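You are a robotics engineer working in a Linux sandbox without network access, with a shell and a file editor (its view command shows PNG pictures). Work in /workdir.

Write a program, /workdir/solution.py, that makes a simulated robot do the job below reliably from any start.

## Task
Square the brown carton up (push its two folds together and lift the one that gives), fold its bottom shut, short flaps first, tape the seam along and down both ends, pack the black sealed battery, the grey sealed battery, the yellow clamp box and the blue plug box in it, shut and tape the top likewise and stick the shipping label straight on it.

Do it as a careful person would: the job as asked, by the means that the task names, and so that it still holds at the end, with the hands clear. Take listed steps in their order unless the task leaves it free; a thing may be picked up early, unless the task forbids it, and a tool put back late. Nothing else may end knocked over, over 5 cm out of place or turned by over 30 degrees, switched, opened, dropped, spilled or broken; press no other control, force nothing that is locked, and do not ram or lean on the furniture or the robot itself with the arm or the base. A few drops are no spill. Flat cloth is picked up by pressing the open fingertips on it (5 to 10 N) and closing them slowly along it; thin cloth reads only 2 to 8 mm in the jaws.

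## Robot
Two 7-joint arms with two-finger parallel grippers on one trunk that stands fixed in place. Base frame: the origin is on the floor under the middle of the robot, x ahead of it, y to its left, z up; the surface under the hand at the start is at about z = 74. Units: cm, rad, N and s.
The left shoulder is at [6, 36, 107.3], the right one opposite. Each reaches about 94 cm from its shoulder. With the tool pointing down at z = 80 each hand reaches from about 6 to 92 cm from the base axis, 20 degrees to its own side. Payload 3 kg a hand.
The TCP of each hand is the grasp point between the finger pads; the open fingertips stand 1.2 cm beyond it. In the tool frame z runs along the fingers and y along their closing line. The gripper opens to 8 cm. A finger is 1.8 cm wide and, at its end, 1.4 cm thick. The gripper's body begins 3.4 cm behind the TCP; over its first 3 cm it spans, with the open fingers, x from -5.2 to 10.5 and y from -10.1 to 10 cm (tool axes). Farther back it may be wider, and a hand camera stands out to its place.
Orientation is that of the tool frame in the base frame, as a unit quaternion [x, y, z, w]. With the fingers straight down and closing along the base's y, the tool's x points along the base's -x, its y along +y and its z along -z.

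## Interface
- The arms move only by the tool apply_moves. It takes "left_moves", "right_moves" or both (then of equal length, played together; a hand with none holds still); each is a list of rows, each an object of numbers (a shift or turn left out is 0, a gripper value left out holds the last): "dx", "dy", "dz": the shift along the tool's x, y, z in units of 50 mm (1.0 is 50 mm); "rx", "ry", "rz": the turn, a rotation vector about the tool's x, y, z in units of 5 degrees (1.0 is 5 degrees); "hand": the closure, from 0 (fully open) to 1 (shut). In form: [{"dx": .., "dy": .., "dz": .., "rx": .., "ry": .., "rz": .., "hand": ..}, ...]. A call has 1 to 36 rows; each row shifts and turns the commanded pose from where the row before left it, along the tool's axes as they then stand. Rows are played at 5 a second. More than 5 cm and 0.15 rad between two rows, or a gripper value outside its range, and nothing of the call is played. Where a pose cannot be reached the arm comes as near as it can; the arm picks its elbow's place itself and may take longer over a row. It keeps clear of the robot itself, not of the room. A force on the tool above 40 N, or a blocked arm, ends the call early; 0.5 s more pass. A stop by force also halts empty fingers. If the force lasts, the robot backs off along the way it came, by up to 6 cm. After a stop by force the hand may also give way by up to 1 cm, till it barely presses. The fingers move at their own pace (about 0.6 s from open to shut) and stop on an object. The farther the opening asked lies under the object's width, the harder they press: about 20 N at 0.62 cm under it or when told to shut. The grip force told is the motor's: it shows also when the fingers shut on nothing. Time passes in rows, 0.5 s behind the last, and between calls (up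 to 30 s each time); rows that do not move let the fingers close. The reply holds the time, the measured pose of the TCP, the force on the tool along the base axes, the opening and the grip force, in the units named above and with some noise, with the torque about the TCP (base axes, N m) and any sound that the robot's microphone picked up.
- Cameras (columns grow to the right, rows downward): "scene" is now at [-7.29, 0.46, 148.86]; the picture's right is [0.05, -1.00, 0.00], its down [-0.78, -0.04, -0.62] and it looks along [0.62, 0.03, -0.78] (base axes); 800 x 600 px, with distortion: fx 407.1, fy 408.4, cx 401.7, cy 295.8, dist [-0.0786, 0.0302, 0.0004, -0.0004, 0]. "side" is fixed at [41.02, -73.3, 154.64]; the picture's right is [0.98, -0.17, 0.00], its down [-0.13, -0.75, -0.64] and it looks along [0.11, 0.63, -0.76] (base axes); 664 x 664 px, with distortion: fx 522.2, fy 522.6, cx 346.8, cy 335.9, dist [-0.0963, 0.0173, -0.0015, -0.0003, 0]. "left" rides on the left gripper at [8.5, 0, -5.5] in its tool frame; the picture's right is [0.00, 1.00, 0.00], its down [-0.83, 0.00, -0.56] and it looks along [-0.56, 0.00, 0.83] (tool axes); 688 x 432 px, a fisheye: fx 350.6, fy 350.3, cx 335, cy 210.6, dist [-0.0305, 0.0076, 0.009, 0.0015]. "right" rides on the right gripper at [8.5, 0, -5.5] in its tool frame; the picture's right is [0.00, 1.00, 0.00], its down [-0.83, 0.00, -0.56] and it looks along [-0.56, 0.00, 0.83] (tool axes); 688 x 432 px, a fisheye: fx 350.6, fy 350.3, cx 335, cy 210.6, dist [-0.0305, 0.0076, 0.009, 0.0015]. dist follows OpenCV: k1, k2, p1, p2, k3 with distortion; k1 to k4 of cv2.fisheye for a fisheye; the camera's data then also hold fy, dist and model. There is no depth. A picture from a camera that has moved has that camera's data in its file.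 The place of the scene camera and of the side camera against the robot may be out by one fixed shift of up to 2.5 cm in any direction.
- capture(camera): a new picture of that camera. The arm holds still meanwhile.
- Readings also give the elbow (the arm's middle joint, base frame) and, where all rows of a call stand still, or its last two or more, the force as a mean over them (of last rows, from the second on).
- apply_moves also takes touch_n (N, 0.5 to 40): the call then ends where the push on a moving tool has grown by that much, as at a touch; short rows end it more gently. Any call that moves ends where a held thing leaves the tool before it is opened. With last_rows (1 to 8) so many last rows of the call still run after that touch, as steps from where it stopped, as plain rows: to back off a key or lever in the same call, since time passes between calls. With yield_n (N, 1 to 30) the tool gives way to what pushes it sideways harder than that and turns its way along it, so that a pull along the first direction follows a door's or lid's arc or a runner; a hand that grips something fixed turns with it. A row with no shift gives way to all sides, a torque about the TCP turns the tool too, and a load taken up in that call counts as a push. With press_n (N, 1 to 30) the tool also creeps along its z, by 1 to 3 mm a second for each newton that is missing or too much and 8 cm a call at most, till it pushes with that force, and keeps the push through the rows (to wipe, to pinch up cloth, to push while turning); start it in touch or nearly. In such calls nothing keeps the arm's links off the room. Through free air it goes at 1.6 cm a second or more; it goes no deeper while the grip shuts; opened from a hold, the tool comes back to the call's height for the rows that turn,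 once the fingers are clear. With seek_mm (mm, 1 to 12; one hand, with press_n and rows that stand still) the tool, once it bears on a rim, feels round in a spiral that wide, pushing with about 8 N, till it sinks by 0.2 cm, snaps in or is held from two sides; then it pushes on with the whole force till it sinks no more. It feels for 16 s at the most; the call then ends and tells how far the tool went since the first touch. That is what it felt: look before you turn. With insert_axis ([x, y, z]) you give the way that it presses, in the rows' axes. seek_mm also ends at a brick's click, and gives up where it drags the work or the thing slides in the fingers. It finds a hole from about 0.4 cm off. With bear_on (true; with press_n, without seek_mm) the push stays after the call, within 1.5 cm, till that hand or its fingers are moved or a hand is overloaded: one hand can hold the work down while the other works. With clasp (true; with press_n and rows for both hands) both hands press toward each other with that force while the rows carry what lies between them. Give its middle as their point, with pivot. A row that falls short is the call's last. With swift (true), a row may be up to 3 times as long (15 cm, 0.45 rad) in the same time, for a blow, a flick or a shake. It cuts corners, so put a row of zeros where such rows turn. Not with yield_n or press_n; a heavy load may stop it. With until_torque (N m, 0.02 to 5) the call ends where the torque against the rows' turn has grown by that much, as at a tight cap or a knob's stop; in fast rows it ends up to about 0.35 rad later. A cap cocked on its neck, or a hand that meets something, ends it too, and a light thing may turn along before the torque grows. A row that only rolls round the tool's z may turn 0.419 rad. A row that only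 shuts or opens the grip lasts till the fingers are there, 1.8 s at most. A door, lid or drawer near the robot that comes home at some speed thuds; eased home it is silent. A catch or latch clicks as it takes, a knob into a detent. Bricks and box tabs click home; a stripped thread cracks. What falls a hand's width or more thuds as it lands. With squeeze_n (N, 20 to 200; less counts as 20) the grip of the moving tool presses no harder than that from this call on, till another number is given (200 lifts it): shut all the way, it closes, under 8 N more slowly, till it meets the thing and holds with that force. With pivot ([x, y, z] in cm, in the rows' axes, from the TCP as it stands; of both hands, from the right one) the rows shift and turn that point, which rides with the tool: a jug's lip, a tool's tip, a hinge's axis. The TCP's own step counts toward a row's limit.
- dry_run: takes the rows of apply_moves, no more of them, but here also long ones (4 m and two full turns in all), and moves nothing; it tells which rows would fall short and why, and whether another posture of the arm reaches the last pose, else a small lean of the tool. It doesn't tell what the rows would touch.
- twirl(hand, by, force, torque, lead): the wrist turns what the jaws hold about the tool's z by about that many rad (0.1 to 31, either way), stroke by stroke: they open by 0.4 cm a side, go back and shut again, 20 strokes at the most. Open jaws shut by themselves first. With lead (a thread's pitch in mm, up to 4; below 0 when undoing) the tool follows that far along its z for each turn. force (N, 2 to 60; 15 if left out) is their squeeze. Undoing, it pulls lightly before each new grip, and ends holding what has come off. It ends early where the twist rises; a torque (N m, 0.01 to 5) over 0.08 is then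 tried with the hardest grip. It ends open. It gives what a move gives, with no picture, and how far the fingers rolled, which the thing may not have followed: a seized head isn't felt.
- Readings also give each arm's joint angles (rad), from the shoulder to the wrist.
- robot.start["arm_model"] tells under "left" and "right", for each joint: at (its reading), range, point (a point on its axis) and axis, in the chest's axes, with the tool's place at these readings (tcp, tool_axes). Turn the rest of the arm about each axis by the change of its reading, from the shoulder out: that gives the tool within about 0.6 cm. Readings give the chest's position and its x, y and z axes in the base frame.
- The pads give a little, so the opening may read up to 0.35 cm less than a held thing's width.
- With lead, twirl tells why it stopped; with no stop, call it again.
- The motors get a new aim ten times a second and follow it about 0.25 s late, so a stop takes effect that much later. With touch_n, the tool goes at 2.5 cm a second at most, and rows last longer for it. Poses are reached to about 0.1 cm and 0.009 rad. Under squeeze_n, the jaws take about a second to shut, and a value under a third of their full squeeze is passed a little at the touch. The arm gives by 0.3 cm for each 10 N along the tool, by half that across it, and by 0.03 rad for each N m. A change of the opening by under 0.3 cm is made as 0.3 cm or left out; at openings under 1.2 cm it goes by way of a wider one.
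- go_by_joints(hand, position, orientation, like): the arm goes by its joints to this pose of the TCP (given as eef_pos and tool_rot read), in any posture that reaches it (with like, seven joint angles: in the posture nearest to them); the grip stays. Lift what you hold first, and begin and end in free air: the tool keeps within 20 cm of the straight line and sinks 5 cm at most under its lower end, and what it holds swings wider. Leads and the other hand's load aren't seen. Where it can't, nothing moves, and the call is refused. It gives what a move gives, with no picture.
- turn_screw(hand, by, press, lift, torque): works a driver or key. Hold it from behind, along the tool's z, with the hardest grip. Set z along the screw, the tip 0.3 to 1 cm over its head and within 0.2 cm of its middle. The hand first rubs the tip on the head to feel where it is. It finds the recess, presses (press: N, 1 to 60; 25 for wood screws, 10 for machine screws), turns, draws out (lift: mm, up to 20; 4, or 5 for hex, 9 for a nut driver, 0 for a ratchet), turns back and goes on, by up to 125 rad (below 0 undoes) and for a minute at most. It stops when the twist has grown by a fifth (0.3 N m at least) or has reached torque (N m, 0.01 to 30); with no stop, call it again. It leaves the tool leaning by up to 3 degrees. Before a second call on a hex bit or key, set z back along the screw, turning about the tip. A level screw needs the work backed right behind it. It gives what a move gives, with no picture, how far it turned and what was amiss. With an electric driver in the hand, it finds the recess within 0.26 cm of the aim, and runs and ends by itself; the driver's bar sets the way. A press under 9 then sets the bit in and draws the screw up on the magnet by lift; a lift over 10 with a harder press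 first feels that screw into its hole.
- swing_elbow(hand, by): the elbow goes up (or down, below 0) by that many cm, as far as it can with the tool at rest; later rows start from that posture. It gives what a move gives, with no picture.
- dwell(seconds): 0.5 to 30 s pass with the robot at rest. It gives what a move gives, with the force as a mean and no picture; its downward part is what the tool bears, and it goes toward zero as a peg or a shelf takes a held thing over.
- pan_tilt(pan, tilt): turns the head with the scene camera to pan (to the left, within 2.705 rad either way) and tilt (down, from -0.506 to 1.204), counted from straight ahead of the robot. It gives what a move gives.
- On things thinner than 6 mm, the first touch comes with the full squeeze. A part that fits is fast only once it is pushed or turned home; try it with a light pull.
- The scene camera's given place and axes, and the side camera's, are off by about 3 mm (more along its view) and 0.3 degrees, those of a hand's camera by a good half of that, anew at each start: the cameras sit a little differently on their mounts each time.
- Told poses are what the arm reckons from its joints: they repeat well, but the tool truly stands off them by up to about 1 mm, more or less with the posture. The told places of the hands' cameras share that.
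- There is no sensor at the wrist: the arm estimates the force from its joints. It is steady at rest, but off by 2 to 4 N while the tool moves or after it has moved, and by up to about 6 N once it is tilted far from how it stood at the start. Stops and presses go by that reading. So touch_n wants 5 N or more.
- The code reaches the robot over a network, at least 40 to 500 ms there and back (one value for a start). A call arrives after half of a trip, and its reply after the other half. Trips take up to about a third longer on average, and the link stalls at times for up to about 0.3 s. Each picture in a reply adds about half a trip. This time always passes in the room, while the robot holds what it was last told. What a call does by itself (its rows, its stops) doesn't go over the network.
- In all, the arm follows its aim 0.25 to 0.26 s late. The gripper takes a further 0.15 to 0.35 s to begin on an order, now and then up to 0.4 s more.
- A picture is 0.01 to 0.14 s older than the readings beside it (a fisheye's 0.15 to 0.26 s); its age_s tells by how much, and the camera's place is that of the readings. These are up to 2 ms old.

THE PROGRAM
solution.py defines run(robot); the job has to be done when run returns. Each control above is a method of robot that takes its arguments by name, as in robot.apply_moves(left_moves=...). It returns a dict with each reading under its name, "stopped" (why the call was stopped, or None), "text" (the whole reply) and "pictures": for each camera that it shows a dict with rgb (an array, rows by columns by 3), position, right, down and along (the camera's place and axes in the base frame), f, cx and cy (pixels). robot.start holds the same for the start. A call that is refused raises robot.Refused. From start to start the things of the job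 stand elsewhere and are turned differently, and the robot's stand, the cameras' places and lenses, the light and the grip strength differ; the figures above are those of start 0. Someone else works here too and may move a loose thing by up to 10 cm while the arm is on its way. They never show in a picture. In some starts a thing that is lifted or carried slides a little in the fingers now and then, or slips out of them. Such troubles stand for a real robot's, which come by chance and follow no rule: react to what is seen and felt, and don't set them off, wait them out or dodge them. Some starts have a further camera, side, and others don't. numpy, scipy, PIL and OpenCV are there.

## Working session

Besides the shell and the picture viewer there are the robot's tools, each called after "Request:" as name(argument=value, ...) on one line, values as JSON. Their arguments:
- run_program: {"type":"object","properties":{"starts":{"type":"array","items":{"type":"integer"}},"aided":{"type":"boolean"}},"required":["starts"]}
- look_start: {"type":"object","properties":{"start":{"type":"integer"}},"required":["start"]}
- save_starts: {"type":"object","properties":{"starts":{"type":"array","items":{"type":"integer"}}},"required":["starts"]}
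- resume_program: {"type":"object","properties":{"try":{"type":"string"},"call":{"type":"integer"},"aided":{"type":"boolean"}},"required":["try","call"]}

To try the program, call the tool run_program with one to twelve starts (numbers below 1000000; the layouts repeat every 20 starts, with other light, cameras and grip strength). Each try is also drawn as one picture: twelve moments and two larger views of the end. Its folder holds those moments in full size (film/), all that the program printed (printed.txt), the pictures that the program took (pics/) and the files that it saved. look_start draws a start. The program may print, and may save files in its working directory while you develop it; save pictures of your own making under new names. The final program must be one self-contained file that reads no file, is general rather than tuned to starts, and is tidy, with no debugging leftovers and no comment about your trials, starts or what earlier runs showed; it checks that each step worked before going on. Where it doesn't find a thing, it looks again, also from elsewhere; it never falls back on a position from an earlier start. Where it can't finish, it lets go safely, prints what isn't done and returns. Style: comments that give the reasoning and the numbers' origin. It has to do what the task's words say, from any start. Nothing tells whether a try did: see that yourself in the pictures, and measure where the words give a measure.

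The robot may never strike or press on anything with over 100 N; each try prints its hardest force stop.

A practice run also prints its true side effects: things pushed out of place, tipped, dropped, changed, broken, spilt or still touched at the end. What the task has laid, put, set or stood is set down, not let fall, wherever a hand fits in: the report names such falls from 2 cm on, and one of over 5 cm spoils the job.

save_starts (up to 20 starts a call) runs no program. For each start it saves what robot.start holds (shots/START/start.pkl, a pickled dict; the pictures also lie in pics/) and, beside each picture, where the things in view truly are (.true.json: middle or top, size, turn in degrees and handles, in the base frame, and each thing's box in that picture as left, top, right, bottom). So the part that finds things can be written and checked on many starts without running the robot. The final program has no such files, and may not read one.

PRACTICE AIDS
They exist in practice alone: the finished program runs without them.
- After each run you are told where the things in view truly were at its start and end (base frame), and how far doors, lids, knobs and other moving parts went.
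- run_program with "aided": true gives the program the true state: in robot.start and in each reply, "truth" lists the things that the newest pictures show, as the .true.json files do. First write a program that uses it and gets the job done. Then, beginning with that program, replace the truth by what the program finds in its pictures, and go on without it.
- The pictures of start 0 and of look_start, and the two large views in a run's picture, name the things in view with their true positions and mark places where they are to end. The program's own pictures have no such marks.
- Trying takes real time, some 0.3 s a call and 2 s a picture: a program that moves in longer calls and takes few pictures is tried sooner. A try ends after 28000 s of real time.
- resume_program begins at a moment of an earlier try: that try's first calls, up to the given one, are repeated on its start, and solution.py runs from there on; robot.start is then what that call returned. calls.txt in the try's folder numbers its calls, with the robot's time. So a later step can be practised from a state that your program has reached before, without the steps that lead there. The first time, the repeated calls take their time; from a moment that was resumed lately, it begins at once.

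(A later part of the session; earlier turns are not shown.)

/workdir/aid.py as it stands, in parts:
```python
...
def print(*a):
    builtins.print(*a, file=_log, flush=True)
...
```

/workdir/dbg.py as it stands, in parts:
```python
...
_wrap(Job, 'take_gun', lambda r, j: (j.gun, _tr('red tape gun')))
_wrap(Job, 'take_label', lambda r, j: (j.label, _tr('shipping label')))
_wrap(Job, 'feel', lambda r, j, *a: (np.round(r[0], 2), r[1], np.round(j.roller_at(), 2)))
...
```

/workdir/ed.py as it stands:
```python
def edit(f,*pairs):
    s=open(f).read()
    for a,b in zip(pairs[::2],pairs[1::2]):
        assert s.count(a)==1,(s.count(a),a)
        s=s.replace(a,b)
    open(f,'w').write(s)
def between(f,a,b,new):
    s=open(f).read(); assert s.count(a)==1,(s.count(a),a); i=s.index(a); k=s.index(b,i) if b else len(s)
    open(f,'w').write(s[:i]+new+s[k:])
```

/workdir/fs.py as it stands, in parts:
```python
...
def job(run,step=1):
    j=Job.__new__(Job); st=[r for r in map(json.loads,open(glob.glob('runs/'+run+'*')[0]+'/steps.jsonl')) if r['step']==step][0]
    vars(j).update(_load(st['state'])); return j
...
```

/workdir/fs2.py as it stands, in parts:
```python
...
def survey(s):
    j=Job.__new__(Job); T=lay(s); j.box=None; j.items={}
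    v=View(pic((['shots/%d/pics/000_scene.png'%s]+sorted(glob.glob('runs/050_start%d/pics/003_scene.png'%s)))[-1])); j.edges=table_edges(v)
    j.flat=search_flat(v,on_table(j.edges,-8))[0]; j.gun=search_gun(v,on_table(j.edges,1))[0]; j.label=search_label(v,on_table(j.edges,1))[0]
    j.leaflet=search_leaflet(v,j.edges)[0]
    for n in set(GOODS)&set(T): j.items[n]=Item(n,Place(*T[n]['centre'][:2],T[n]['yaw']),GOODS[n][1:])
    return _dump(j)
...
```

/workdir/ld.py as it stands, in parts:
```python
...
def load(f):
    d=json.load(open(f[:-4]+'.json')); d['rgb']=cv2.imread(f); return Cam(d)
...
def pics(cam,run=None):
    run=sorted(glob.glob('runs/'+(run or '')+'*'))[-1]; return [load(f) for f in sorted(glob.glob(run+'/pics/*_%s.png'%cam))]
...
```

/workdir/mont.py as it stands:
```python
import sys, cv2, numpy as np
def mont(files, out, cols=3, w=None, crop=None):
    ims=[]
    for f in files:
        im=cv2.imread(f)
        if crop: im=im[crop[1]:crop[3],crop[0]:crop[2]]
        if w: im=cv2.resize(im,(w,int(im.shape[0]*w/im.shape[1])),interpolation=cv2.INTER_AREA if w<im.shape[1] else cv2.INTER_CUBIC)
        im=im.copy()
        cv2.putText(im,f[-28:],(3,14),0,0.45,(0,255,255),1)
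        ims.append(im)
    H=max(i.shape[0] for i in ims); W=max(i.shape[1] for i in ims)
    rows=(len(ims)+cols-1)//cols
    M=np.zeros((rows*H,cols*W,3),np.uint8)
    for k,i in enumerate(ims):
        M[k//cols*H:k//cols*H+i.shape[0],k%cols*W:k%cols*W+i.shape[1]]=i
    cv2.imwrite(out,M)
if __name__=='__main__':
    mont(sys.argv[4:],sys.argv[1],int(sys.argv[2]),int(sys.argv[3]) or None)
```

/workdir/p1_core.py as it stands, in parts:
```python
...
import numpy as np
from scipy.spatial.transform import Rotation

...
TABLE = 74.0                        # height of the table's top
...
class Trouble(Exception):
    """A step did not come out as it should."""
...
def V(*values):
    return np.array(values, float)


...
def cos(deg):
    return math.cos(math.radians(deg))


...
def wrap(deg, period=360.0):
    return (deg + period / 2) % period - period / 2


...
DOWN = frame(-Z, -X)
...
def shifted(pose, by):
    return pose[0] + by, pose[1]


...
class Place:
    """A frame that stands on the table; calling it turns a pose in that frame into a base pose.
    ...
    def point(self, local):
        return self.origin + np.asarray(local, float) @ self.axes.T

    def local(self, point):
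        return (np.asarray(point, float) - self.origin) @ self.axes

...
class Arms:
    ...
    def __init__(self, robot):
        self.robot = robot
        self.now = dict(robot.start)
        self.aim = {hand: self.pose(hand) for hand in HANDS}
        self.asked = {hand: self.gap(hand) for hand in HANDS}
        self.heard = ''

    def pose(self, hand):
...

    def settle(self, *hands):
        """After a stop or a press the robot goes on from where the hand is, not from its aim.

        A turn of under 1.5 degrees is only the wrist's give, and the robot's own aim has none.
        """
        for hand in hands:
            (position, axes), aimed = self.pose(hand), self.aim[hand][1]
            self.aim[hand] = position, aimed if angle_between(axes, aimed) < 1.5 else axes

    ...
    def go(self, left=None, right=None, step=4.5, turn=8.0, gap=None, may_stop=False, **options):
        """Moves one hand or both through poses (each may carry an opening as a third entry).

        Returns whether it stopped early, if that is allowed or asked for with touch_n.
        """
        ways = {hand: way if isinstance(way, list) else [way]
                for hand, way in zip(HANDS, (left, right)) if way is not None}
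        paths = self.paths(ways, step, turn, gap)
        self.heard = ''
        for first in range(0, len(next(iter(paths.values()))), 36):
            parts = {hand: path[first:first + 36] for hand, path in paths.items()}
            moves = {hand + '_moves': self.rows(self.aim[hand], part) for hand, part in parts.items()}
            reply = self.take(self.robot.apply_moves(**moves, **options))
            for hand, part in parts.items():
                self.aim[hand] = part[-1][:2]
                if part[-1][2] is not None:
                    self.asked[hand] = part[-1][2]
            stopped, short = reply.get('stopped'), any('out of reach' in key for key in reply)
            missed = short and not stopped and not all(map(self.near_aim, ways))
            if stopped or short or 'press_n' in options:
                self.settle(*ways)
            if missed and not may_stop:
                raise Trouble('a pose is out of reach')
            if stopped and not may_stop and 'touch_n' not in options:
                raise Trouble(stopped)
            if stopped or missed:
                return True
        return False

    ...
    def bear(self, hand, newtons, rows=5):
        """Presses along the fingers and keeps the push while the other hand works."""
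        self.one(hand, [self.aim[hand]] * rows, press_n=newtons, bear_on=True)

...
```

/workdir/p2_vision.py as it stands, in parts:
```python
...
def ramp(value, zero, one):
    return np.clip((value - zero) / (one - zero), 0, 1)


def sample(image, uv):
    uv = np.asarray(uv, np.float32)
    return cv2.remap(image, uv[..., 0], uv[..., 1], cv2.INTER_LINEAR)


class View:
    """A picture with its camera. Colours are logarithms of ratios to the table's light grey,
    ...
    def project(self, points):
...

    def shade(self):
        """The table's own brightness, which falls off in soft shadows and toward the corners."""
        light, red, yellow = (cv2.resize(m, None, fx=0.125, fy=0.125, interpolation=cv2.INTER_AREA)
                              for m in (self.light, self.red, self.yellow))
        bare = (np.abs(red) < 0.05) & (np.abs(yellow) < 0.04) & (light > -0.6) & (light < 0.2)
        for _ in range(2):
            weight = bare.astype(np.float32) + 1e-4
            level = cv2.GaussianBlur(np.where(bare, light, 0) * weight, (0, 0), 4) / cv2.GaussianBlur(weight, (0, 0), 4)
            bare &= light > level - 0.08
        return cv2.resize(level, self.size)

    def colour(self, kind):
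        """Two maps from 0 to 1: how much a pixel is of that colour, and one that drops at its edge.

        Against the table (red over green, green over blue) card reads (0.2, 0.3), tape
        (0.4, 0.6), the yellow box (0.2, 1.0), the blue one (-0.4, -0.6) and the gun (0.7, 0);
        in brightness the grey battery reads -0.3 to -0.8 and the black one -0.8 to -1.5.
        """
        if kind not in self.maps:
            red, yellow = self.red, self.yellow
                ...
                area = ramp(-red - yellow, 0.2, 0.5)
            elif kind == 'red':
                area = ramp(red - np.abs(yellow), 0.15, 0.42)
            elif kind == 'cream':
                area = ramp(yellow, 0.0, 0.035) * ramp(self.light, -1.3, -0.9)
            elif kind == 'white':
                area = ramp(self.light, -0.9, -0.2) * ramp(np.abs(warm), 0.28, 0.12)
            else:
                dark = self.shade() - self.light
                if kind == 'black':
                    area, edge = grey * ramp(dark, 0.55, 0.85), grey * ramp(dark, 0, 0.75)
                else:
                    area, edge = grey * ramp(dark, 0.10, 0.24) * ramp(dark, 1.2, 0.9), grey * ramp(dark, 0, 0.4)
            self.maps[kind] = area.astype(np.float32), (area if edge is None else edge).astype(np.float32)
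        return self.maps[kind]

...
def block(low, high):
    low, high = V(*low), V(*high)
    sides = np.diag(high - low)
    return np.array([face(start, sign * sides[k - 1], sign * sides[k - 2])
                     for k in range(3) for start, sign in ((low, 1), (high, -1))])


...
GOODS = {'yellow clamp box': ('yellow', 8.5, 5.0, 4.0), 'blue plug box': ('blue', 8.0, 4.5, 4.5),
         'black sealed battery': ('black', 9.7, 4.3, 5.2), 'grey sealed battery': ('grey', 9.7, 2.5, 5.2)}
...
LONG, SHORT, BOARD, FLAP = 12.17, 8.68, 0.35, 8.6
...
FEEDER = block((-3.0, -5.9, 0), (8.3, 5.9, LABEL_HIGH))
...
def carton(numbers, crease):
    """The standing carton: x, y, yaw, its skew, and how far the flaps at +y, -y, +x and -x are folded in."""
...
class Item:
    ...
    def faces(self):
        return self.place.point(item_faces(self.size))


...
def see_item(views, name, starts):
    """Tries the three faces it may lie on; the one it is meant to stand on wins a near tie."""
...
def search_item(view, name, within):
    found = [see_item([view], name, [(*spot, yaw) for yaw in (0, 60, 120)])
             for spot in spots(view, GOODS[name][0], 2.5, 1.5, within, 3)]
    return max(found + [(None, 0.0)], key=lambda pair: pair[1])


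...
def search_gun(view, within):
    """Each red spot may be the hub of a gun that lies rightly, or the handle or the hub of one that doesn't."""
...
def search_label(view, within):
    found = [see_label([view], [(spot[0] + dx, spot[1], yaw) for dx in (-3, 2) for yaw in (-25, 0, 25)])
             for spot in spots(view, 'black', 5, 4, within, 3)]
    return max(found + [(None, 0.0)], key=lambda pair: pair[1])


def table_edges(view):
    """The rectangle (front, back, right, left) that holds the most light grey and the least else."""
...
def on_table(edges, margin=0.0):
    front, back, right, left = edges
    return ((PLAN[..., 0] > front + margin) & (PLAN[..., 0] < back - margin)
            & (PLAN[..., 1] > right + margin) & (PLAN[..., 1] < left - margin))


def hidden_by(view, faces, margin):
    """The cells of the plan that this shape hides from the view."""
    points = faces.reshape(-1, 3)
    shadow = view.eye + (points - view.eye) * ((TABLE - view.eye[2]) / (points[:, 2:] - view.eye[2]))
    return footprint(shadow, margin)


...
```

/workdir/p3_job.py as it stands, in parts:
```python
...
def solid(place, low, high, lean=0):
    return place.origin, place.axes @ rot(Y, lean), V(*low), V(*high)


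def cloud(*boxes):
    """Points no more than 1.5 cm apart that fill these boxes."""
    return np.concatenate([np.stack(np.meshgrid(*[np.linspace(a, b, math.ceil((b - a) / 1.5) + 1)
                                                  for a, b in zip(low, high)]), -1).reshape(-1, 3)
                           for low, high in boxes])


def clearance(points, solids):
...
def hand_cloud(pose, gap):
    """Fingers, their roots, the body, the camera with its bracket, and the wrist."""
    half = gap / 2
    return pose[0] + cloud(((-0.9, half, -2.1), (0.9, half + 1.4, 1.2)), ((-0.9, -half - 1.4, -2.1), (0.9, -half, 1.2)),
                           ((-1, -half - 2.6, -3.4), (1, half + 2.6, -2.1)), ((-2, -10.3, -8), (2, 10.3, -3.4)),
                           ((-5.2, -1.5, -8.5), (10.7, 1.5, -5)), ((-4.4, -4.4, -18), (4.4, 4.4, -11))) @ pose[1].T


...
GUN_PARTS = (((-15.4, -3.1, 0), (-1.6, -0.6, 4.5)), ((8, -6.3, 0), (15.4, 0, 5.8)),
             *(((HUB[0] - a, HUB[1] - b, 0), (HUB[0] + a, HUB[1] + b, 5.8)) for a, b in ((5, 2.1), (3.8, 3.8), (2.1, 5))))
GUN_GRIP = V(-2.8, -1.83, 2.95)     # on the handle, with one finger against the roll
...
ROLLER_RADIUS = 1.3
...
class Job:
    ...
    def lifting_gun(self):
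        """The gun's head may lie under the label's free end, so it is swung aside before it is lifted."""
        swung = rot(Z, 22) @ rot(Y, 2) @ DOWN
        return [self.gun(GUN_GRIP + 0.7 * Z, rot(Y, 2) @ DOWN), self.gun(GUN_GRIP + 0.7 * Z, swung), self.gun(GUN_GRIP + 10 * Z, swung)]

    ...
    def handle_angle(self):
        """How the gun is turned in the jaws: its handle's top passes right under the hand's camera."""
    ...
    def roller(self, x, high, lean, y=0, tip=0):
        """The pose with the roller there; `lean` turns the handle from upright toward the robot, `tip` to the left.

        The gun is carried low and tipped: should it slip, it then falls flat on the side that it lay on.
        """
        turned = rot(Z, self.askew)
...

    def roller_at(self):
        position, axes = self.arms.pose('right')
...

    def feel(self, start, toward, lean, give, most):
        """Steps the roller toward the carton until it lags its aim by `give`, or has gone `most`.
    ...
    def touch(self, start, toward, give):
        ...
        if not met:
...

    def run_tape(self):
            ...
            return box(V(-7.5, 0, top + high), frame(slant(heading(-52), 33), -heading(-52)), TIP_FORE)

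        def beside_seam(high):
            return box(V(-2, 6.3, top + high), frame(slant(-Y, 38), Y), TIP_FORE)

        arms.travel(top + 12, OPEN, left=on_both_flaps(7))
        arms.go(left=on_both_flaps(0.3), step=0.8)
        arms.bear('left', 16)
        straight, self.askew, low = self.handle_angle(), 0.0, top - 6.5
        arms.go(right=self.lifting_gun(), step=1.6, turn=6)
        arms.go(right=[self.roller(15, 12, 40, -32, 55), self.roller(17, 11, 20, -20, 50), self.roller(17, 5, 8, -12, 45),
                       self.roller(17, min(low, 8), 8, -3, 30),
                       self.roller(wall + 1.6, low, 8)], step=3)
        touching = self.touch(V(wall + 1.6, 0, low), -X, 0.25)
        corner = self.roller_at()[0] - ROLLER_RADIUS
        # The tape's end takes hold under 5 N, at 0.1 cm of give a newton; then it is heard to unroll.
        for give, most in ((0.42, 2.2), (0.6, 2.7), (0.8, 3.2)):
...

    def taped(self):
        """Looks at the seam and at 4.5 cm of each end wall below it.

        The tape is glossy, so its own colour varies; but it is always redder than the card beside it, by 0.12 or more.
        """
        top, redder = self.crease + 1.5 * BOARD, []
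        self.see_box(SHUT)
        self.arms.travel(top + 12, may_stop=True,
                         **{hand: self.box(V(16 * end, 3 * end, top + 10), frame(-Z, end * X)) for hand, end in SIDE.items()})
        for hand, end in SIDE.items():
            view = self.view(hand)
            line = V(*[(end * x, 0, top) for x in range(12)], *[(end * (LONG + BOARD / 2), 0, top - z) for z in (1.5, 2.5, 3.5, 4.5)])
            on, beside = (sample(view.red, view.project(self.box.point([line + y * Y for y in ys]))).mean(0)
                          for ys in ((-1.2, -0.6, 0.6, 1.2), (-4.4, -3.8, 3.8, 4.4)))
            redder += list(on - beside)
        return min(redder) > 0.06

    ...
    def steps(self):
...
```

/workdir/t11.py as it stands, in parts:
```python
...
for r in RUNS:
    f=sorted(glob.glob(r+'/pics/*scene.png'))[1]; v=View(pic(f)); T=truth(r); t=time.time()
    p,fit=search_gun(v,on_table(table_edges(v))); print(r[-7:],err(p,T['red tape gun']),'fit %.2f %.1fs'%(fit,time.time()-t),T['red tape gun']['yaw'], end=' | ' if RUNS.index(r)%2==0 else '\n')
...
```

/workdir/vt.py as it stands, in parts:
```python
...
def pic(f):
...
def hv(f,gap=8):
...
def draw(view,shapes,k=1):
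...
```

```bash
cd /workdir && ./lq 086 140 | grep -v "> feel"
```

```text
 399.3 experiment:1254 R[23.4,7.5,101.9] F[1,-4,-4] g2.2/26N
 400.3 feel:855 R[23.9,7.5,101.9] F[0,-4,-3] g2.2/26N
 401.4 feel:855 R[24.3,7.4,101.9] F[-1,-3,-2] g2.2/26N
 402.3 feel:855 R[24.5,7.5,101.9] F[-4,-4,-2] g2.2/26N  rip
RES 1.0 [-13.05  -0.    -1.1 ] [-4. -4. -2.]
 403.6 experiment:1254 R[23.4,7.4,102.4] F[1,-3,-4] g2.2/25N
 404.7 feel:855 R[23.8,7.5,102.4] F[0,-3,-4] g2.2/25N
 405.7 feel:855 R[24.3,7.5,102.5] F[1,-3,-3] g2.2/26N
 406.8 feel:855 R[24.6,7.5,102.4] F[-5,-3,-3] g2.2/25N
 407.7 feel:855 R[24.7,7.5,102.4] F[-6,-3,-2] g2.2/26N
RES 0.5 [-12.87   0.08  -0.63] [-6. -3. -2.]
 409.2 experiment:1254 R[23.5,7.5,102.9] F[0,-3,-5] g2.2/26N
 410.2 feel:855 R[23.9,7.5,102.9] F[-1,-3,-3] g2.2/26N
 411.1 feel:855 R[24.3,7.5,102.8] F[1,-1,-3] g2.2/25N
 412.2 feel:855 R[24.6,7.5,102.9] F[-1,-2,-4] g2.2/26N
 413.1 feel:855 R[24.8,7.5,102.9] F[-6,-3,-2] g2.2/26N
RES 0.0 [-12.85   0.1   -0.2 ] [-6. -3. -2.]
 414.5 experiment:1254 R[23.4,7.5,103.4] F[1,-3,-5] g2.2/25N
 415.6 feel:855 R[23.9,7.5,103.4] F[1,-3,-4] g2.2/25N
 416.7 feel:855 R[24.4,7.4,103.4] F[2,-2,-3] g2.2/26N
 417.8 feel:855 R[24.8,7.5,103.5] F[1,-4,-2] g2.2/26N
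 418.6 feel:855 R[24.9,7.6,103.5] F[-6,-3,1] g2.2/26N
RES -0.5 [-12.56   0.19   0.69] [-6. -3.  1.]
 420.3 experiment:1257 R[24.4,7.6,100.6] F[-21,-7,22] g2.4/26N
RES
 422.0 experiment:1258 R[25.1,7.5,97.3] F[-21,-10,23] g3.0/25N
RES
```

```bash
cd /workdir && cat > t13.py <<'E'
import sys
exec(''.join(open(f).read() for f in ('p1_core.py','p2_vision.py','p3_job.py')))
class J(Job):
    def __init__(s): s.askew=0; s.box=Place(52,7,0)
j=J(); G=(cloud(*GUN_PARTS)-GUN_GRIP)@DOWN
def check(name,way,top):
    S=[solid(j.box,(-12.35,-8.85,0),(12.35,8.85,top))]; out=[]
    for a,b in zip(way,way[1:]):
        about=Rotation.from_matrix(a[1].T@b[1]).as_rotvec(); w=[]
        for t in np.linspace(0,1,9):
            p=(a[0]*(1-t)+b[0]*t, a[1]@Rotation.from_rotvec(about*t).as_matrix())
            g=p[0]+G@p[1].T; h=hand_cloud(p,2.2)
            w.append((clearance(g,S),clearance(h,S),min(g[:,2].min(),h[:,2].min())-TABLE,-(j.box.local(g)[:,0].max())))
        out.append(np.round(np.min(w,0),1).tolist())
    print(name,top,out)
wall=13.65
for top in (18.8,10.5):
    low=top-7
    check('old',[j.roller(15, 12, 40, -32, 55), j.roller(17, 11, 20, -20, 50), j.roller(17, 5, 8, -12, 45), j.roller(17, min(low, 8), 8, -3, 30),j.roller(wall + 1.6, low, 8)],top)
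    check('new',[j.roller(15, 12, 40, -32, 55), j.roller(17, low+5, 20, -22, 50), j.roller(17, low+1, 8, -12, 40), j.roller(17, low, 8, -3, 25),j.roller(wall + 1.6, low, 8)],top)
    x=-13.5
    check('dep',[j.roller(x-2.4,top-6.5,33),j.roller(x - 3, top - 6.5, 38), j.roller(x - 3.5, top - 5.5, 35, -5, 10),j.roller(-16, top - 4, 35, -15, 35), j.roller(-9, 12, 42, -23, 50),j.roller(-2, 12, 50, -28, 60)],top)
E
python3 t13.py; grep -E "run_tape:80" runs/075_start{7,8}/log.txt | grep -o "B\[[^ ]*" | head -8
```

```text
old 18.8 [[0.1, 1.0, 7.7, -24.4], [0.9, -1.6, 1.9, -26.7], [2.5, -1.6, 1.9, -26.7], [0.7, 2.9, 5.3, -26.7]]
new 18.8 [[4.3, 6.2, 8.6, -24.4], [2.2, 6.3, 9.9, -26.7], [2.5, 6.3, 9.3, -26.7], [0.7, 5.7, 9.3, -26.7]]
dep 18.8 [[-1.3, 8.5, 10.5, 11.1], [-0.5, 9.6, 10.5, 11.8], [-0.7, 10.7, 10.9, 11.2], [0.6, 4.2, 8.6, 4.5], [0.9, 3.6, 8.5, -2.1]]
old 10.5 [[5.3, 9.2, 7.7, -24.4], [2.0, 5.8, 1.9, -26.7], [2.5, 5.8, 0.8, -26.7], [0.7, 5.7, 0.7, -26.7]]
new 10.5 [[4.3, 7.0, 5.2, -24.4], [2.2, 6.3, 1.6, -26.7], [2.5, 6.3, 1.0, -26.7], [0.7, 5.7, 1.0, -26.7]]
dep 10.5 [[-1.3, 8.5, 2.2, 11.1], [-0.5, 9.6, 2.2, 11.8], [-0.7, 10.7, 2.6, 11.2], [1.4, 11.1, 3.4, 4.5], [7.3, 9.7, 8.5, -2.1]]
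B[51.5,7.0,92.1]/-180
B[50.8,7.2,74.8]/0
B[50.8,7.2,74.8]/0
B[52.1,7.5,92.1]/-179
B[51.5,7.0,74.8]/1
B[51.5,7.0,74.8]/1
```

```bash
cd /workdir && cat > /tmp/e.py <<'E'
from ed import *
edit('p1_core.py', '''        self.heard = ''
        for first in''', '''        for first in''',
'''    def settle(self, *hands):''', '''    def listen(self):
        """What the microphone has picked up since this was last asked."""
        heard, self.heard = self.heard, ''
        return heard

    def settle(self, *hands):''')
between('p3_job.py', "        straight, self.askew, low = self.handle_angle()", "    def taped(self):", '''        straight, self.askew, low = self.handle_angle(), 0.0, top - 7
        arms.go(right=self.lifting_gun(), step=1.6, turn=6)
        arms.go(right=[self.roller(15, 12, 40, -32, 55), self.roller(17, low + 5, 20, -22, 50), self.roller(17, low + 1, 8, -12, 40),
                       self.roller(17, low, 8, -3, 25), self.roller(wall + 1.6, low, 8)], step=3)
        touching = self.touch(V(wall + 1.6, 0, low), -X, 0.25)
        corner = self.roller_at()[0] - ROLLER_RADIUS
        # The tape's end takes hold under 5 N, at 0.1 cm of give a newton; then it is heard to unroll.
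        arms.listen()
        for give, most in ((0.48, 2.2), (0.64, 2.7), (0.8, 3.2)):
            arms.go(right=self.roller(touching[0], low, 8), step=0.5)
            far = self.feel(touching, -X, 8, give, most)[0][0]
            arms.go(right=self.roller(far, low + 1.8, 8), step=0.6)
            if 'rip' in arms.listen():
                break
            arms.go(right=self.roller(touching[0] + 0.5, low + 1.8, 8), step=1)
        else:
            raise Trouble('the tape does not take hold')
        arms.go(right=[self.roller(far, top - 0.5, 8), self.roller(corner + 0.6, top + 0.9, 8),
                       self.roller(corner + 0.2, top + 1.6, 8), self.roller(corner - 0.6, top + 1.8, 8)], step=0.6)
        high = self.touch(V(corner - 0.6, 0, top + 1.8), -Z, 0.2)[2]
        arms.go(right=self.roller(3.5, high, 8), step=0.7)
        # A third of the seam is taped and holds; the left hand makes way.
        arms.settle('left')
        arms.go(left=[shifted(arms.aim['left'], 3 * Z), shifted(arms.aim['left'], 5 * Z + 6 * Y), beside_seam(4)], step=2)
        arms.settle('left')
        arms.go(left=beside_seam(0.3), step=1)
        arms.bear('left', 14)
        near = corner - 2 * LONG - BOARD
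        arms.go(right=[self.roller(-5, high, 22), self.roller(near, high + 0.05, 55), self.roller(near - 1.0, high - 0.1, 60),
                       self.roller(near - 1.8, high - 1.0, 65), self.roller(near - 2.0, top - 1.2, 65)], step=0.7, turn=3)
        self.end_tape(near - 1.9, top, straight)
        arms.settle('left')
        arms.go(left=[shifted(arms.aim['left'], by) for by in (5 * Z, 8 * Z + 12 * Y)], step=3)

    def end_tape(self, start, top, straight):
        """Rolls the tape down the near wall and cuts it. A weak grip lets the gun turn by up to 8 degrees
        each time the roller is pressed on, so its handle is looked at before and after."""
        arms = self.arms
        self.askew = self.handle_angle() - straight
        arms.listen()
        # The tape sticks on only if the roller meets the wall within about 2 cm of where it left the top.
        for depth in (0.8, 0.3, 1.3):
            arms.go(right=[self.roller(start, high, 65) for high in (self.roller_at()[2], top - depth)], step=0.7)
            x = self.feel(V(start, 0, top - depth), X, 65, 0.4, 1.9)[0][0]
            if 'rip' in arms.listen():
                break
        reckoned = self.roller_at()
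        level = 2 * top - depth - reckoned[2]               # the aim that puts the sagging roller level with the top
        self.askew = self.handle_angle() - straight
        x += self.roller_at()[0] - reckoned[0]
        arms.go(right=self.roller(x, level - 7, 62), step=0.7, turn=3)
        arms.listen()
        # The blade trails the roller by 1.5 cm and meets the wall at a lean of 43 degrees, where the roll
        # just clears the carton's edge. Tilting on about the blade draws the tape taut over the teeth.
        for off, depth, lean in ((0, 6.8, 43), (0.2, 6.7, 41), (0.3, 6.5, 39), (0.7, 6.3, 37), (1.2, 6.2, 35), (2.0, 6.1, 33)):
            arms.go(right=self.roller(x - off, level - depth, lean), step=0.7, turn=3)
            if 'snap' in arms.listen():
                break
        # Tape that is not quite through parts as the gun goes sideways, while the left hand still holds the carton.
        arms.go(right=[self.roller(x - 3.6, top - 6, 38), self.roller(x - 4, top - 5, 35, -5, 10)], step=1)
        arms.go(right=[self.roller(-16.5, top - 4, 35, -15, 35), self.roller(-9, 12, 42, -23, 50)], step=3)

''')
E
PYTHONPATH=. python3 /tmp/e.py; grep -n "heard" p*.py dbg.py; python3 - <<'E'
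import json,glob
for s in (12,13):
    P=[json.loads(l) for l in open('/workdir/runs/079_start%d/pics.jsonl'%s)]
    fs=[f for f in sorted(glob.glob('/workdir/runs/079_start%d/pics/*.png'%s)) if '/000_' not in f]
    print(s,[(f.split('/')[-1][:-4]) for f,p in zip(fs,P) if 'still' in p['at'] or 'look_ar' in p['at']][3:22])
E
```

```text
p1_core.py:155:        self.heard = ''
p1_core.py:172:        self.heard += ' ' + str(reply.get('heard') or '')
p1_core.py:177:        heard, self.heard = self.heard, ''
p1_core.py:178:        return heard
p3_job.py:884:        # The tape's end takes hold under 5 N, at 0.1 cm of give a newton; then it is heard to unroll.
dbg.py:46:        *(['J' + ''.join(q(L[h + '_joint angles']) for h in HANDS if h in _moved[0])] if JOINTS and {_sys._getframe(k).f_code.co_name for k in (1, 2, 3)} & {'travel', 'unwind'} or short else []), reply.get('heard') or '', ('!! ' + reply['stopped'][11:130].replace('the force on the tool changed by as much as was asked', 'TOUCH').split('; the comm')[0]) if reply.get('stopped') else '', *short)
12 ['056_left', '266_left', '288_left', '290_scene', '293_left', '295_scene', '298_left', '300_scene', '303_left', '305_scene', '308_left', '310_scene', '313_left', '315_scene', '318_left', '320_scene', '323_left', '325_scene', '352_left']
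13 ['055_left', '258_scene', '260_left', '263_right', '266_left', '269_right', '373_left', '394_left', '415_left', '434_left', '436_scene', '438_left', '441_left', '444_scene', '448_left', '450_scene', '452_left', '455_left', '457_scene']
```

```bash
cd /workdir && cat vt.py; python3 mont.py v/a.png 2 688 runs/079_start12/pics/288_left.png runs/079_start13/pics/434_left.png runs/079_start13/pics/438_left.png runs/079_start13/pics/260_left.png
```

```text
exec(open('p1_core.py').read()+open('p2_vision.py').read())
import json,glob,time,sys
def pic(f):
    d=json.load(open(f[:-4]+'.json')); d['rgb']=cv2.imread(f)[...,::-1].copy(); return d
def hv(f,gap=8):
    d=pic(f); A=np.array([d['right'],d['down'],d['along']]).T@np.array([[0,1,0],[-.8268,0,-.5625],[-.5625,0,.8268]]); return View(d,hand=(A,gap))
def truth(run):
    o={}
    for k,v in json.load(open(run+'/truth.json')).items():
        for t in v or []: o[t['name']]=t
    return o
def draw(view,shapes,k=1):
    im=np.clip(view.rgb*170,0,255).astype(np.uint8)[...,::-1].copy(); im[view.seen<.99]//=2
    if k!=1: im=cv2.resize(im,None,fx=k,fy=k,interpolation=cv2.INTER_CUBIC)
    for f in shapes:
        *w,n=outline(view,f,2.5)
        for u in view.project(on_edges(f,*w)): cv2.circle(im,tuple(np.round((u+.5)*k-.5).astype(int).tolist()),0,(0,255,0),-1)
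    return im
def err(p,t,off=0,per=360): return '%5.1f %5.1f %4.0f'%(p.x-t['centre'][0],p.y-t['centre'][1],wrap(p.yaw-t['yaw']-off,per))
RUNS=sorted(glob.glob('runs/050_*'),key=lambda s:int(s.split('start')[1]))
```

View /workdir/v/a.png

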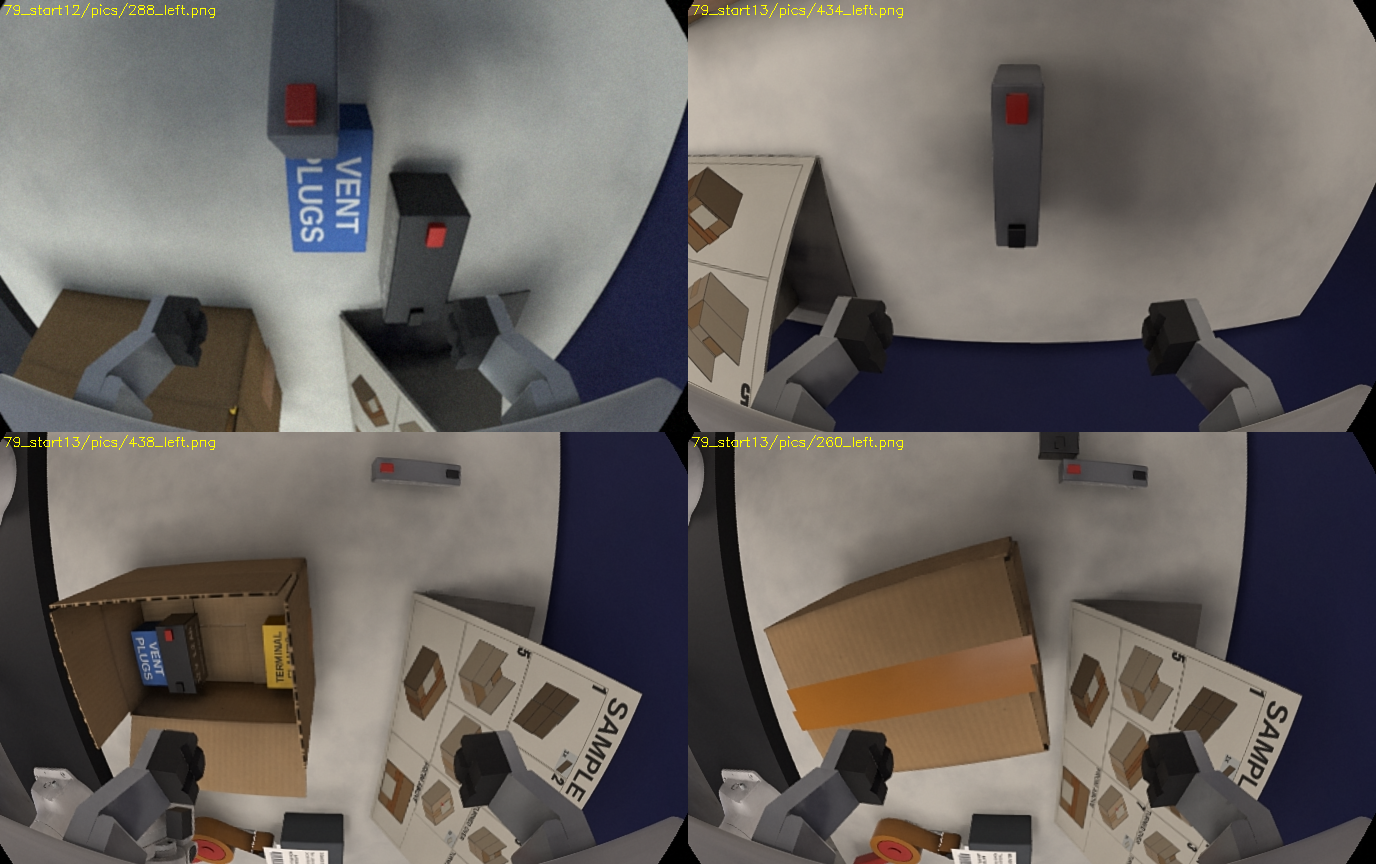

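```bash
cd /workdir && ./lq 079_start12 170 | awk '/STEP 1/{f=1} /drag/{f=0} f' | grep -E "still_there|set_down|choose_st|carry" | cut -c1-150; cat > t14.py <<'E'
exec(open('vt.py').read())
ims=[]
for f,n,s in (('runs/079_start13/pics/434_left.png','grey sealed battery',(76.2,27.5,0)),('runs/079_start13/pics/438_left.png','grey sealed battery',(76.2,27.5,0)),('runs/079_start12/pics/288_left.png','blue plug box',(67.8,31,90))):
    v=hv(f); it,fit=see_item([v],n,[s]); print(it.place,it.size,fit)
    k=GOODS[n][0]; im=draw(v,[it.faces()]); ims+=[np.hstack([im,cv2.cvtColor((v.colour(k)[0]*255).astype(np.uint8),cv2.COLOR_GRAY2BGR),cv2.cvtColor((np.clip(v.shade()-v.light,0,2)*127).astype(np.uint8),cv2.COLOR_GRAY2BGR)])]
    uv=v.project(it.place.point([[(x,0,it.size[2]) for x in (-2,0,2)]])); print(sample(v.light,uv),sample(v.shade(),uv))
cv2.imwrite('v/a.png',cv2.resize(np.vstack(ims[:2]),None,fx=.6,fy=.6,interpolation=cv2.INTER_AREA))
E
python3 t14.py
```

```text
       > choose_station ((48.0, 7.0, 0.0 deg), (48.0, 11.0, -90.0 deg))
       > still_there (np.True_, 'blue plug box', (58.3, 35.8, -5.6 deg), (8.0, 4.5, 4.5), '[58.2, 36.1, 76.2] -6.0 t0')
  28.2 carry:313 L[67.0,31.9,80.6] F[1,2,-1] g4.4/17N C[35.6,-3.0,74.2]/-73/t0
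  30.3 set_down:326 L[67.0,31.9,78.0] F[2,-0,-1] g4.4/17N
  31.6 set_down:327 L[67.0,32.0,78.0] F[2,-0,-1] g6.9 R[32.2,-26.9,112.0] F[-1,1,0] g8.0
  32.7 set_down:329 L[67.0,32.0,86.0] F[-0,0,-1] g6.9
       > still_there (np.True_, 'grey sealed battery', (39.0, 29.5, 81.3 deg), (9.7, 2.5, 5.2), '[39.0, 27.5, 76.9] -99.0 t0')
  46.8 carry:313 L[66.2,42.2,81.9] F[-3,2,9] g2.5/35N C[35.6,-3.0,74.2]/-73/t0
  48.2 set_down:326 L[66.2,42.3,81.3] F[-1,2,-2] g2.5/37N   !! row 4 (left hand): TOUCH
  49.5 set_down:327 L[66.2,42.2,81.3] F[-1,1,-1] g4.9 R[32.2,-26.9,112.0] F[1,2,-0] g8.0
  50.6 set_down:329 L[66.0,42.0,86.6] F[0,1,-1] g4.9
       > still_there (np.True_, 'yellow clamp box', (52.4, 24.5, 46.1 deg), (8.5, 5.0, 4.0), '[52.6, 24.3, 76.0] 46.0 t0')
  66.1 carry:313 L[58.0,46.8,79.7] F[-0,0,-4] g5.0/18N C[35.6,-3.0,74.2]/-73/t0
  68.5 set_down:326 L[58.1,46.8,77.5] F[1,0,-1] g5.0/18N   !! row 7 (left hand): TOUCH
  69.8 set_down:327 L[58.0,46.8,77.5] F[0,1,-0] g7.4 R[32.2,-26.9,112.0] F[-1,2,-0] g8.0
  71.0 set_down:329 L[57.9,47.1,85.5] F[1,1,-2] g7.4
       > still_there (np.True_, 'black sealed battery', (39.7, 16.5, 20.2 deg), (9.7, 4.3, 5.2), '[39.5, 16.8, 76.9] -160.0 t0')
  85.7 carry:313 L[73.0,25.0,81.2] F[2,-0,-7] g4.3/37N C[35.6,-3.0,74.2]/-73/t0
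  87.7 set_down:326 L[73.1,24.8,78.7] F[1,-0,-2] g4.3/37N
  89.0 set_down:327 L[73.1,24.9,78.6] F[-1,-1,0] g6.7 R[32.2,-26.9,112.0] F[-1,0,1] g8.0
  90.2 set_down:329 L[73.0,25.0,86.6] F[1,-1,-0] g6.7
       > choose_station ((48.0, 7.0, 0.0 deg), (48.0, 11.0, -90.0 deg))
(76.1, 27.9, -0.8 deg) (9.7, 5.2, 2.5) 0.3029787234042553
[[-0.9449718  -0.88257223 -0.910002  ]] [[-0.2759054  -0.24122879 -0.2144509 ]]
(76.2, 27.5, -0.2 deg) (9.7, 2.5, 5.2) 0.6341463414634146
[[-0.5325072 -0.4904064 -0.4858391]] [[-0.13272035 -0.11735243 -0.09168632]]
(66.7, 30.7, 90.4 deg) (8.0, 4.5, 4.5) 0.3903481732593494
[[-0.34417775 -0.5177857  -0.80485773]] [[ 0.05945932 -0.02905049 -0.1325444 ]]
```

View /workdir/v/a.png

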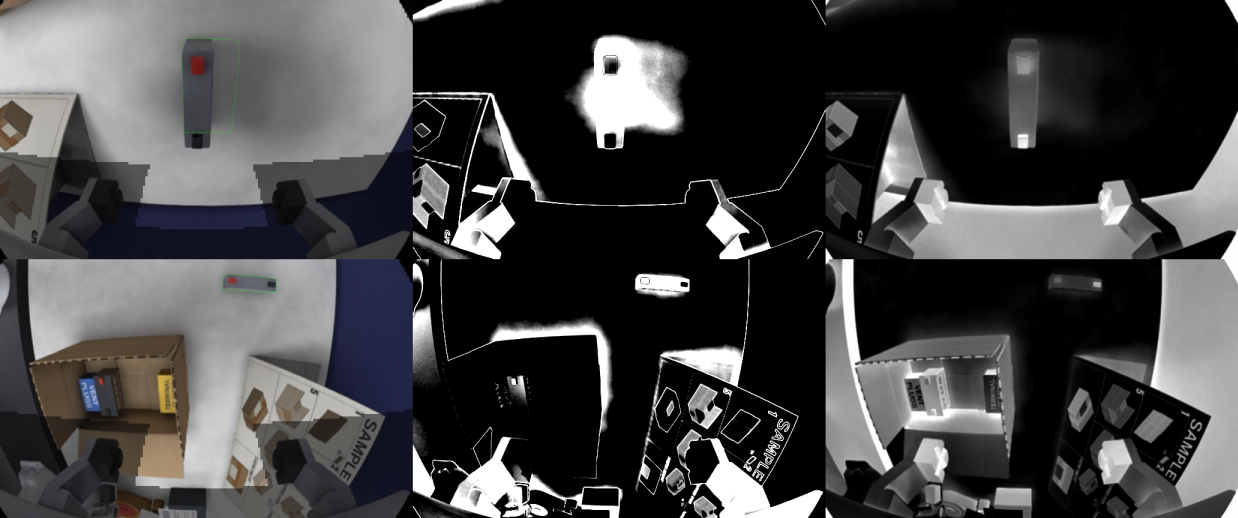

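```bash
cd /workdir && cat > t15.py <<'E'
exec(open('vt.py').read())
import pickle,os
from multiprocessing import Pool
def build():
    D=[]
    for r in sorted(glob.glob('runs/0[6-9]*')+glob.glob('runs/1*')):
        if not os.path.exists(r+'/pics.jsonl') or not os.path.exists(r+'/log.txt'): continue
        P=[json.loads(l) for l in open(r+'/pics.jsonl')]
        fs=[f for f in sorted(glob.glob(r+'/pics/*.png')) if '/000_' not in f][-len(P):]
        if len(fs)!=len(P): continue
        seen=set()
        for f,p in zip(fs,P):
            if 'still_th' not in p['at'] or not p.get('truth') or not f.endswith('left.png'): continue
            d=json.load(open(f[:-4]+'.json')); eye=V(*d['position']); al=V(*d['along']); spot=eye+al*(79-eye[2])/al[2]
            items=p['state']['items']; n=min(items,key=lambda n:np.hypot(*(V(*items[n][2][1:3])-spot[:2])))
            t=[t for t in p['truth'] if t['name']==n]
            if not t or t[0].get('tilt',0)>3: continue
            t=t[0]; prior=items[n][2][1:4]
            if np.hypot(*(V(*prior[:2])-t['centre'][:2]))>2.5: continue
            key=(n,round(eye[0]/3),round(eye[1]/3))
            if key in seen: continue
            seen.add(key); D.append((f,n,prior,t['centre'],t['yaw']))
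    return D
def one(d):
    f,n,prior,c,yaw=d; it,fit=see_item([hv(f)],n,[prior])
    if it is None: return (f,n,9,9,0,0,False)
    e=it.place.local(V(*c)); return (f,n,e[0],e[1],wrap(it.place.yaw-yaw,180),fit,it.size==GOODS[n][1:])
if __name__=='__main__':
    D=build()
    with Pool(os.cpu_count()) as p: R=p.map(one,D)
    for n in GOODS:
        A=np.array([r[2:6] for r in R if r[1]==n]); print(n,len(A),'mean',A.mean(0).round(2),'sd',A.std(0).round(2),'minfit %.2f'%A[:,3].min())
    for r in R:
        if abs(r[2])>.6 or abs(r[3])>.4 or abs(r[4])>4 or r[5]<.62 or not r[6]: print(r[0][5:],r[1][:5],np.round(r[2:6],2),r[6])
E
nproc; time python3 t15.py
```

```text
2
yellow clamp box 48 mean [-0.03 -0.02 -0.02  0.99] sd [0.15 0.15 0.27 0.03] minfit 0.80
blue plug box 47 mean [-0.01  0.04  0.03  0.9 ] sd [0.13 0.17 0.29 0.12] minfit 0.39
black sealed battery 43 mean [-0.01  0.02 -0.07  0.97] sd [0.13 0.15 0.31 0.05] minfit 0.81
grey sealed battery 40 mean [-0.02  0.09 -2.29  0.86] sd [ 0.47  0.36 13.88  0.17] minfit 0.17
064_start3/pics/026_left.png grey  [-0.73  0.05  0.41  0.84] True
072_start3/pics/026_left.png grey  [-0.77  0.03  0.45  0.84] True
075_start7/pics/290_left.png blue  [-0.21 -0.42 -0.37  0.82] True
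079_start12/pics/026_left.png grey  [-1.95 -0.26  0.27  0.68] True
079_start12/pics/288_left.png blue  [0.18 0.27 0.37 0.39] True
079_start12/pics/293_left.png blue  [0.21 0.25 0.17 0.46] True
079_start13/pics/434_left.png grey  [-0.16  0.95 -0.83  0.3 ] False
079_start13/pics/441_left.png grey  [  1.78   1.9  -88.93   0.17] False
real	0m13.598s
user	0m17.522s
sys	0m1.502s
```

```bash
cd /workdir && cp p2_vision.py v/p2_old.py && cat > /tmp/e.py <<'E'
from ed import *
between('p2_vision.py', "    def shade(self):", "    def colour(self, kind):", '''    def darkness(self):
        """How much darker than the table each pixel is, soft shadows left out.

        Things end at sharp edges and shadows fade slowly (under 1.2 % a pixel), so the picture is
        summed up again from its steep slopes alone: Poisson's equation, solved by a cosine transform.
        """
        steep = ramp(np.hypot(*np.gradient(cv2.GaussianBlur(self.light, (0, 0), 1.2))), 0.008, 0.016)
        sources, waves = 0, 1e-9
        for axis, count in enumerate(steep.shape):
            slope = np.diff(self.light, axis=axis) * np.maximum(np.delete(steep, 0, axis), np.delete(steep, -1, axis))
            sources = sources + np.diff(slope, axis=axis, prepend=0, append=0)
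            waves = waves + np.expand_dims(2 * np.cos(np.pi * np.arange(count) / count) - 2, 1 - axis)
        flat = fft.idctn(fft.dctn(sources) / waves - 0).astype(np.float32)
        small, light, red, yellow = (cv2.resize(m, None, fx=0.125, fy=0.125, interpolation=cv2.INTER_AREA)
                                     for m in (flat, self.light, self.red, self.yellow))
        bare = (np.abs(red) < 0.05) & (np.abs(yellow) < 0.04) & (light > -0.6) & (light < 0.2)
        for _ in range(3):
            weight = bare.astype(np.float32) + 1e-4
            level = cv2.GaussianBlur(np.where(bare, small, small - light) * weight, (0, 0), 4) / cv2.GaussianBlur(weight, (0, 0), 4)
            bare &= small > level - 0.08
        return cv2.resize(level, self.size) - flat

''')
edit('p2_vision.py','dark = self.shade() - self.light','dark = self.darkness()', "sources, waves = 0, 1e-9","sources = waves = 0","flat = fft.idctn(fft.dctn(sources) / waves - 0).astype(np.float32)","waves[0, 0] = np.inf                            # the mean is free\n        flat = fft.idctn(fft.dctn(sources) / waves).astype(np.float32)")
edit('p1_core.py','from scipy.spatial','from scipy import fft\nfrom scipy.spatial')
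E
PYTHONPATH=. python3 /tmp/e.py; sed -i 's/v.shade()-v.light/v.darkness()/; s/,sample(v.shade(),uv)//' t14.py; sed -i "s#079_start13/pics/438_left.png','grey sealed battery',(76.2,27.5,0)#079_start12/pics/026_left.png','grey sealed battery',(39,28,81)#" t14.py; python3 t14.py; python3 t15.py
```

```text
(76.1, 26.8, -0.6 deg) (9.7, 2.5, 5.2) 1.0
[[-0.8440853 -0.9087207 -0.9286934]]
(38.8, 27.8, 81.2 deg) (9.7, 2.5, 5.2) 0.7692307692307693
[[-0.27580437 -0.45887953 -0.6042882 ]]
(66.7, 30.7, 90.4 deg) (8.0, 4.5, 4.5) 0.3903481732593494
[[-0.34417775 -0.5177857  -0.80485773]]
yellow clamp box 48 mean [-0.03 -0.02 -0.02  0.99] sd [0.15 0.15 0.27 0.03] minfit 0.80
blue plug box 47 mean [-0.01  0.04  0.03  0.9 ] sd [0.13 0.17 0.29 0.12] minfit 0.39
black sealed battery 43 mean [-0.01  0.02 -0.05  0.97] sd [0.13 0.16 0.3  0.04] minfit 0.81
grey sealed battery 40 mean [ 0.01  0.02 -0.04  0.95] sd [0.14 0.15 0.3  0.07] minfit 0.77
075_start7/pics/290_left.png blue  [-0.21 -0.42 -0.37  0.82] True
079_start12/pics/288_left.png blue  [0.18 0.27 0.37 0.39] True
079_start12/pics/293_left.png blue  [0.21 0.25 0.17 0.46] True
```

View /workdir/v/a.png

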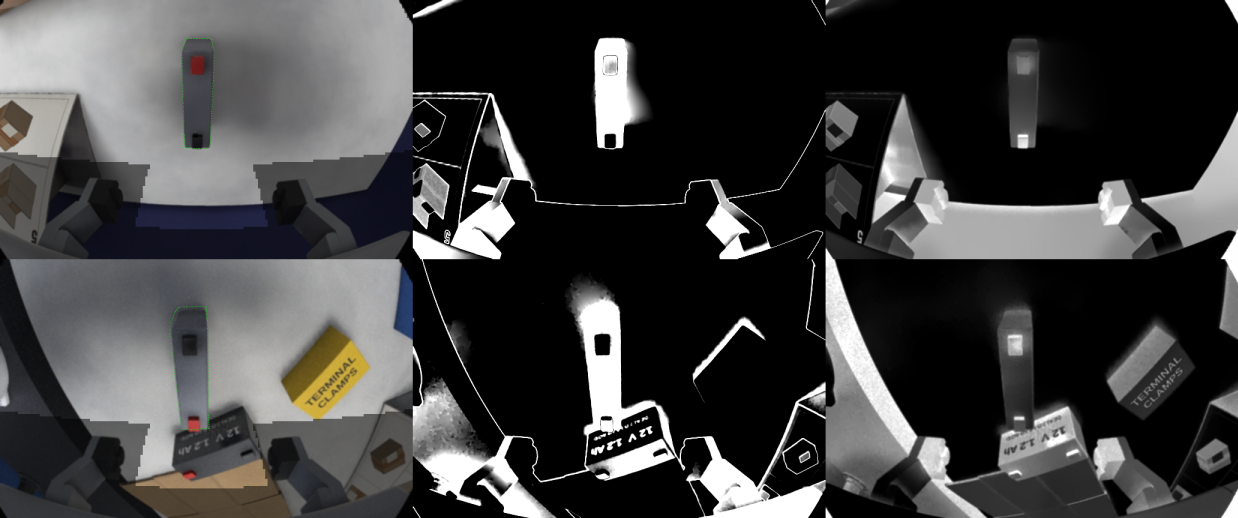

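```bash
cd /workdir && cat > t16.py <<'E'
import sys
src=open('vt.py').read()
if len(sys.argv)>1: src=src.replace("open('p2_vision.py')","open('v/p2_old.py')")
exec(src)
from multiprocessing import Pool
import os
def one(r):
    f=sorted(glob.glob(r+'/pics/*scene.png'))[1]; v=View(pic(f)); o=[]
    st=[json.loads(l) for l in open(r+'/steps.jsonl')] if os.path.exists(r+'/steps.jsonl') else []
    if len(st)>1: v.eye=v.eye+V(*st[1]['state']['shift'][1])
    T={t['name']:t for l in list(open(r+'/pics.jsonl'))[:1] for t in json.loads(l)['truth'] or []}
    E=table_edges(v); w=on_table(E,1); lab,fit=search_label(v,w); t=T.get('shipping label')
    if t: o.append((r[5:],'label',math.hypot(lab.x-t['centre'][0],lab.y-t['centre'][1]),fit))
    w&=~hidden_by(v,lab.point(FEEDER),1)
    g=search_gun(v,w)[0]; w&=~hidden_by(v,g.point(block((-15,-6,0),(15,6,5.8))),1)
    for n in ('black sealed battery','grey sealed battery'):
        it,fit=search_item(v,n,w); t=T.get(n)
        if t: o.append((r[5:],n[:5],math.hypot(it.place.x-t['centre'][0],it.place.y-t['centre'][1])+(it.size!=GOODS[n][1:])*10 if it else 99,fit))
    return o
if __name__=='__main__':
    rs={}
    for r in sorted(glob.glob('runs/0[5-9]*')+glob.glob('runs/1*')):
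        if os.path.exists(r+'/pics/003_scene.png') and os.path.exists(r+'/pics.jsonl') and 'survey' in open(r+'/pics.jsonl').readline(): rs[r.split('start')[1]]=r
    with Pool(2) as p: R=sum(p.map(one,rs.values()),[])
    for n in ('label','black','grey '):
        A=np.array([r[2:] for r in R if r[1]==n]); print(n,len(A),np.median(A,0).round(2),A[:,1].min().round(2))
    print([(r[0],r[1],round(r[2],1),round(float(r[3]),2)) for r in R if r[2]>1.3 or r[3]<.6])
E
python3 t16.py old; python3 t16.py
```

```text
label 14 [0.39 0.94] 0.62
black 14 [0.32 1.  ] 0.96
grey  14 [0.2  0.91] 0.62
[('079_start12', 'grey ', 10.9, 0.62)]
label 14 [0.39 0.94] 0.71
black 14 [0.32 1.  ] 0.96
grey  14 [0.23 0.91] 0.62
[('079_start12', 'grey ', 10.8, 0.62)]
```

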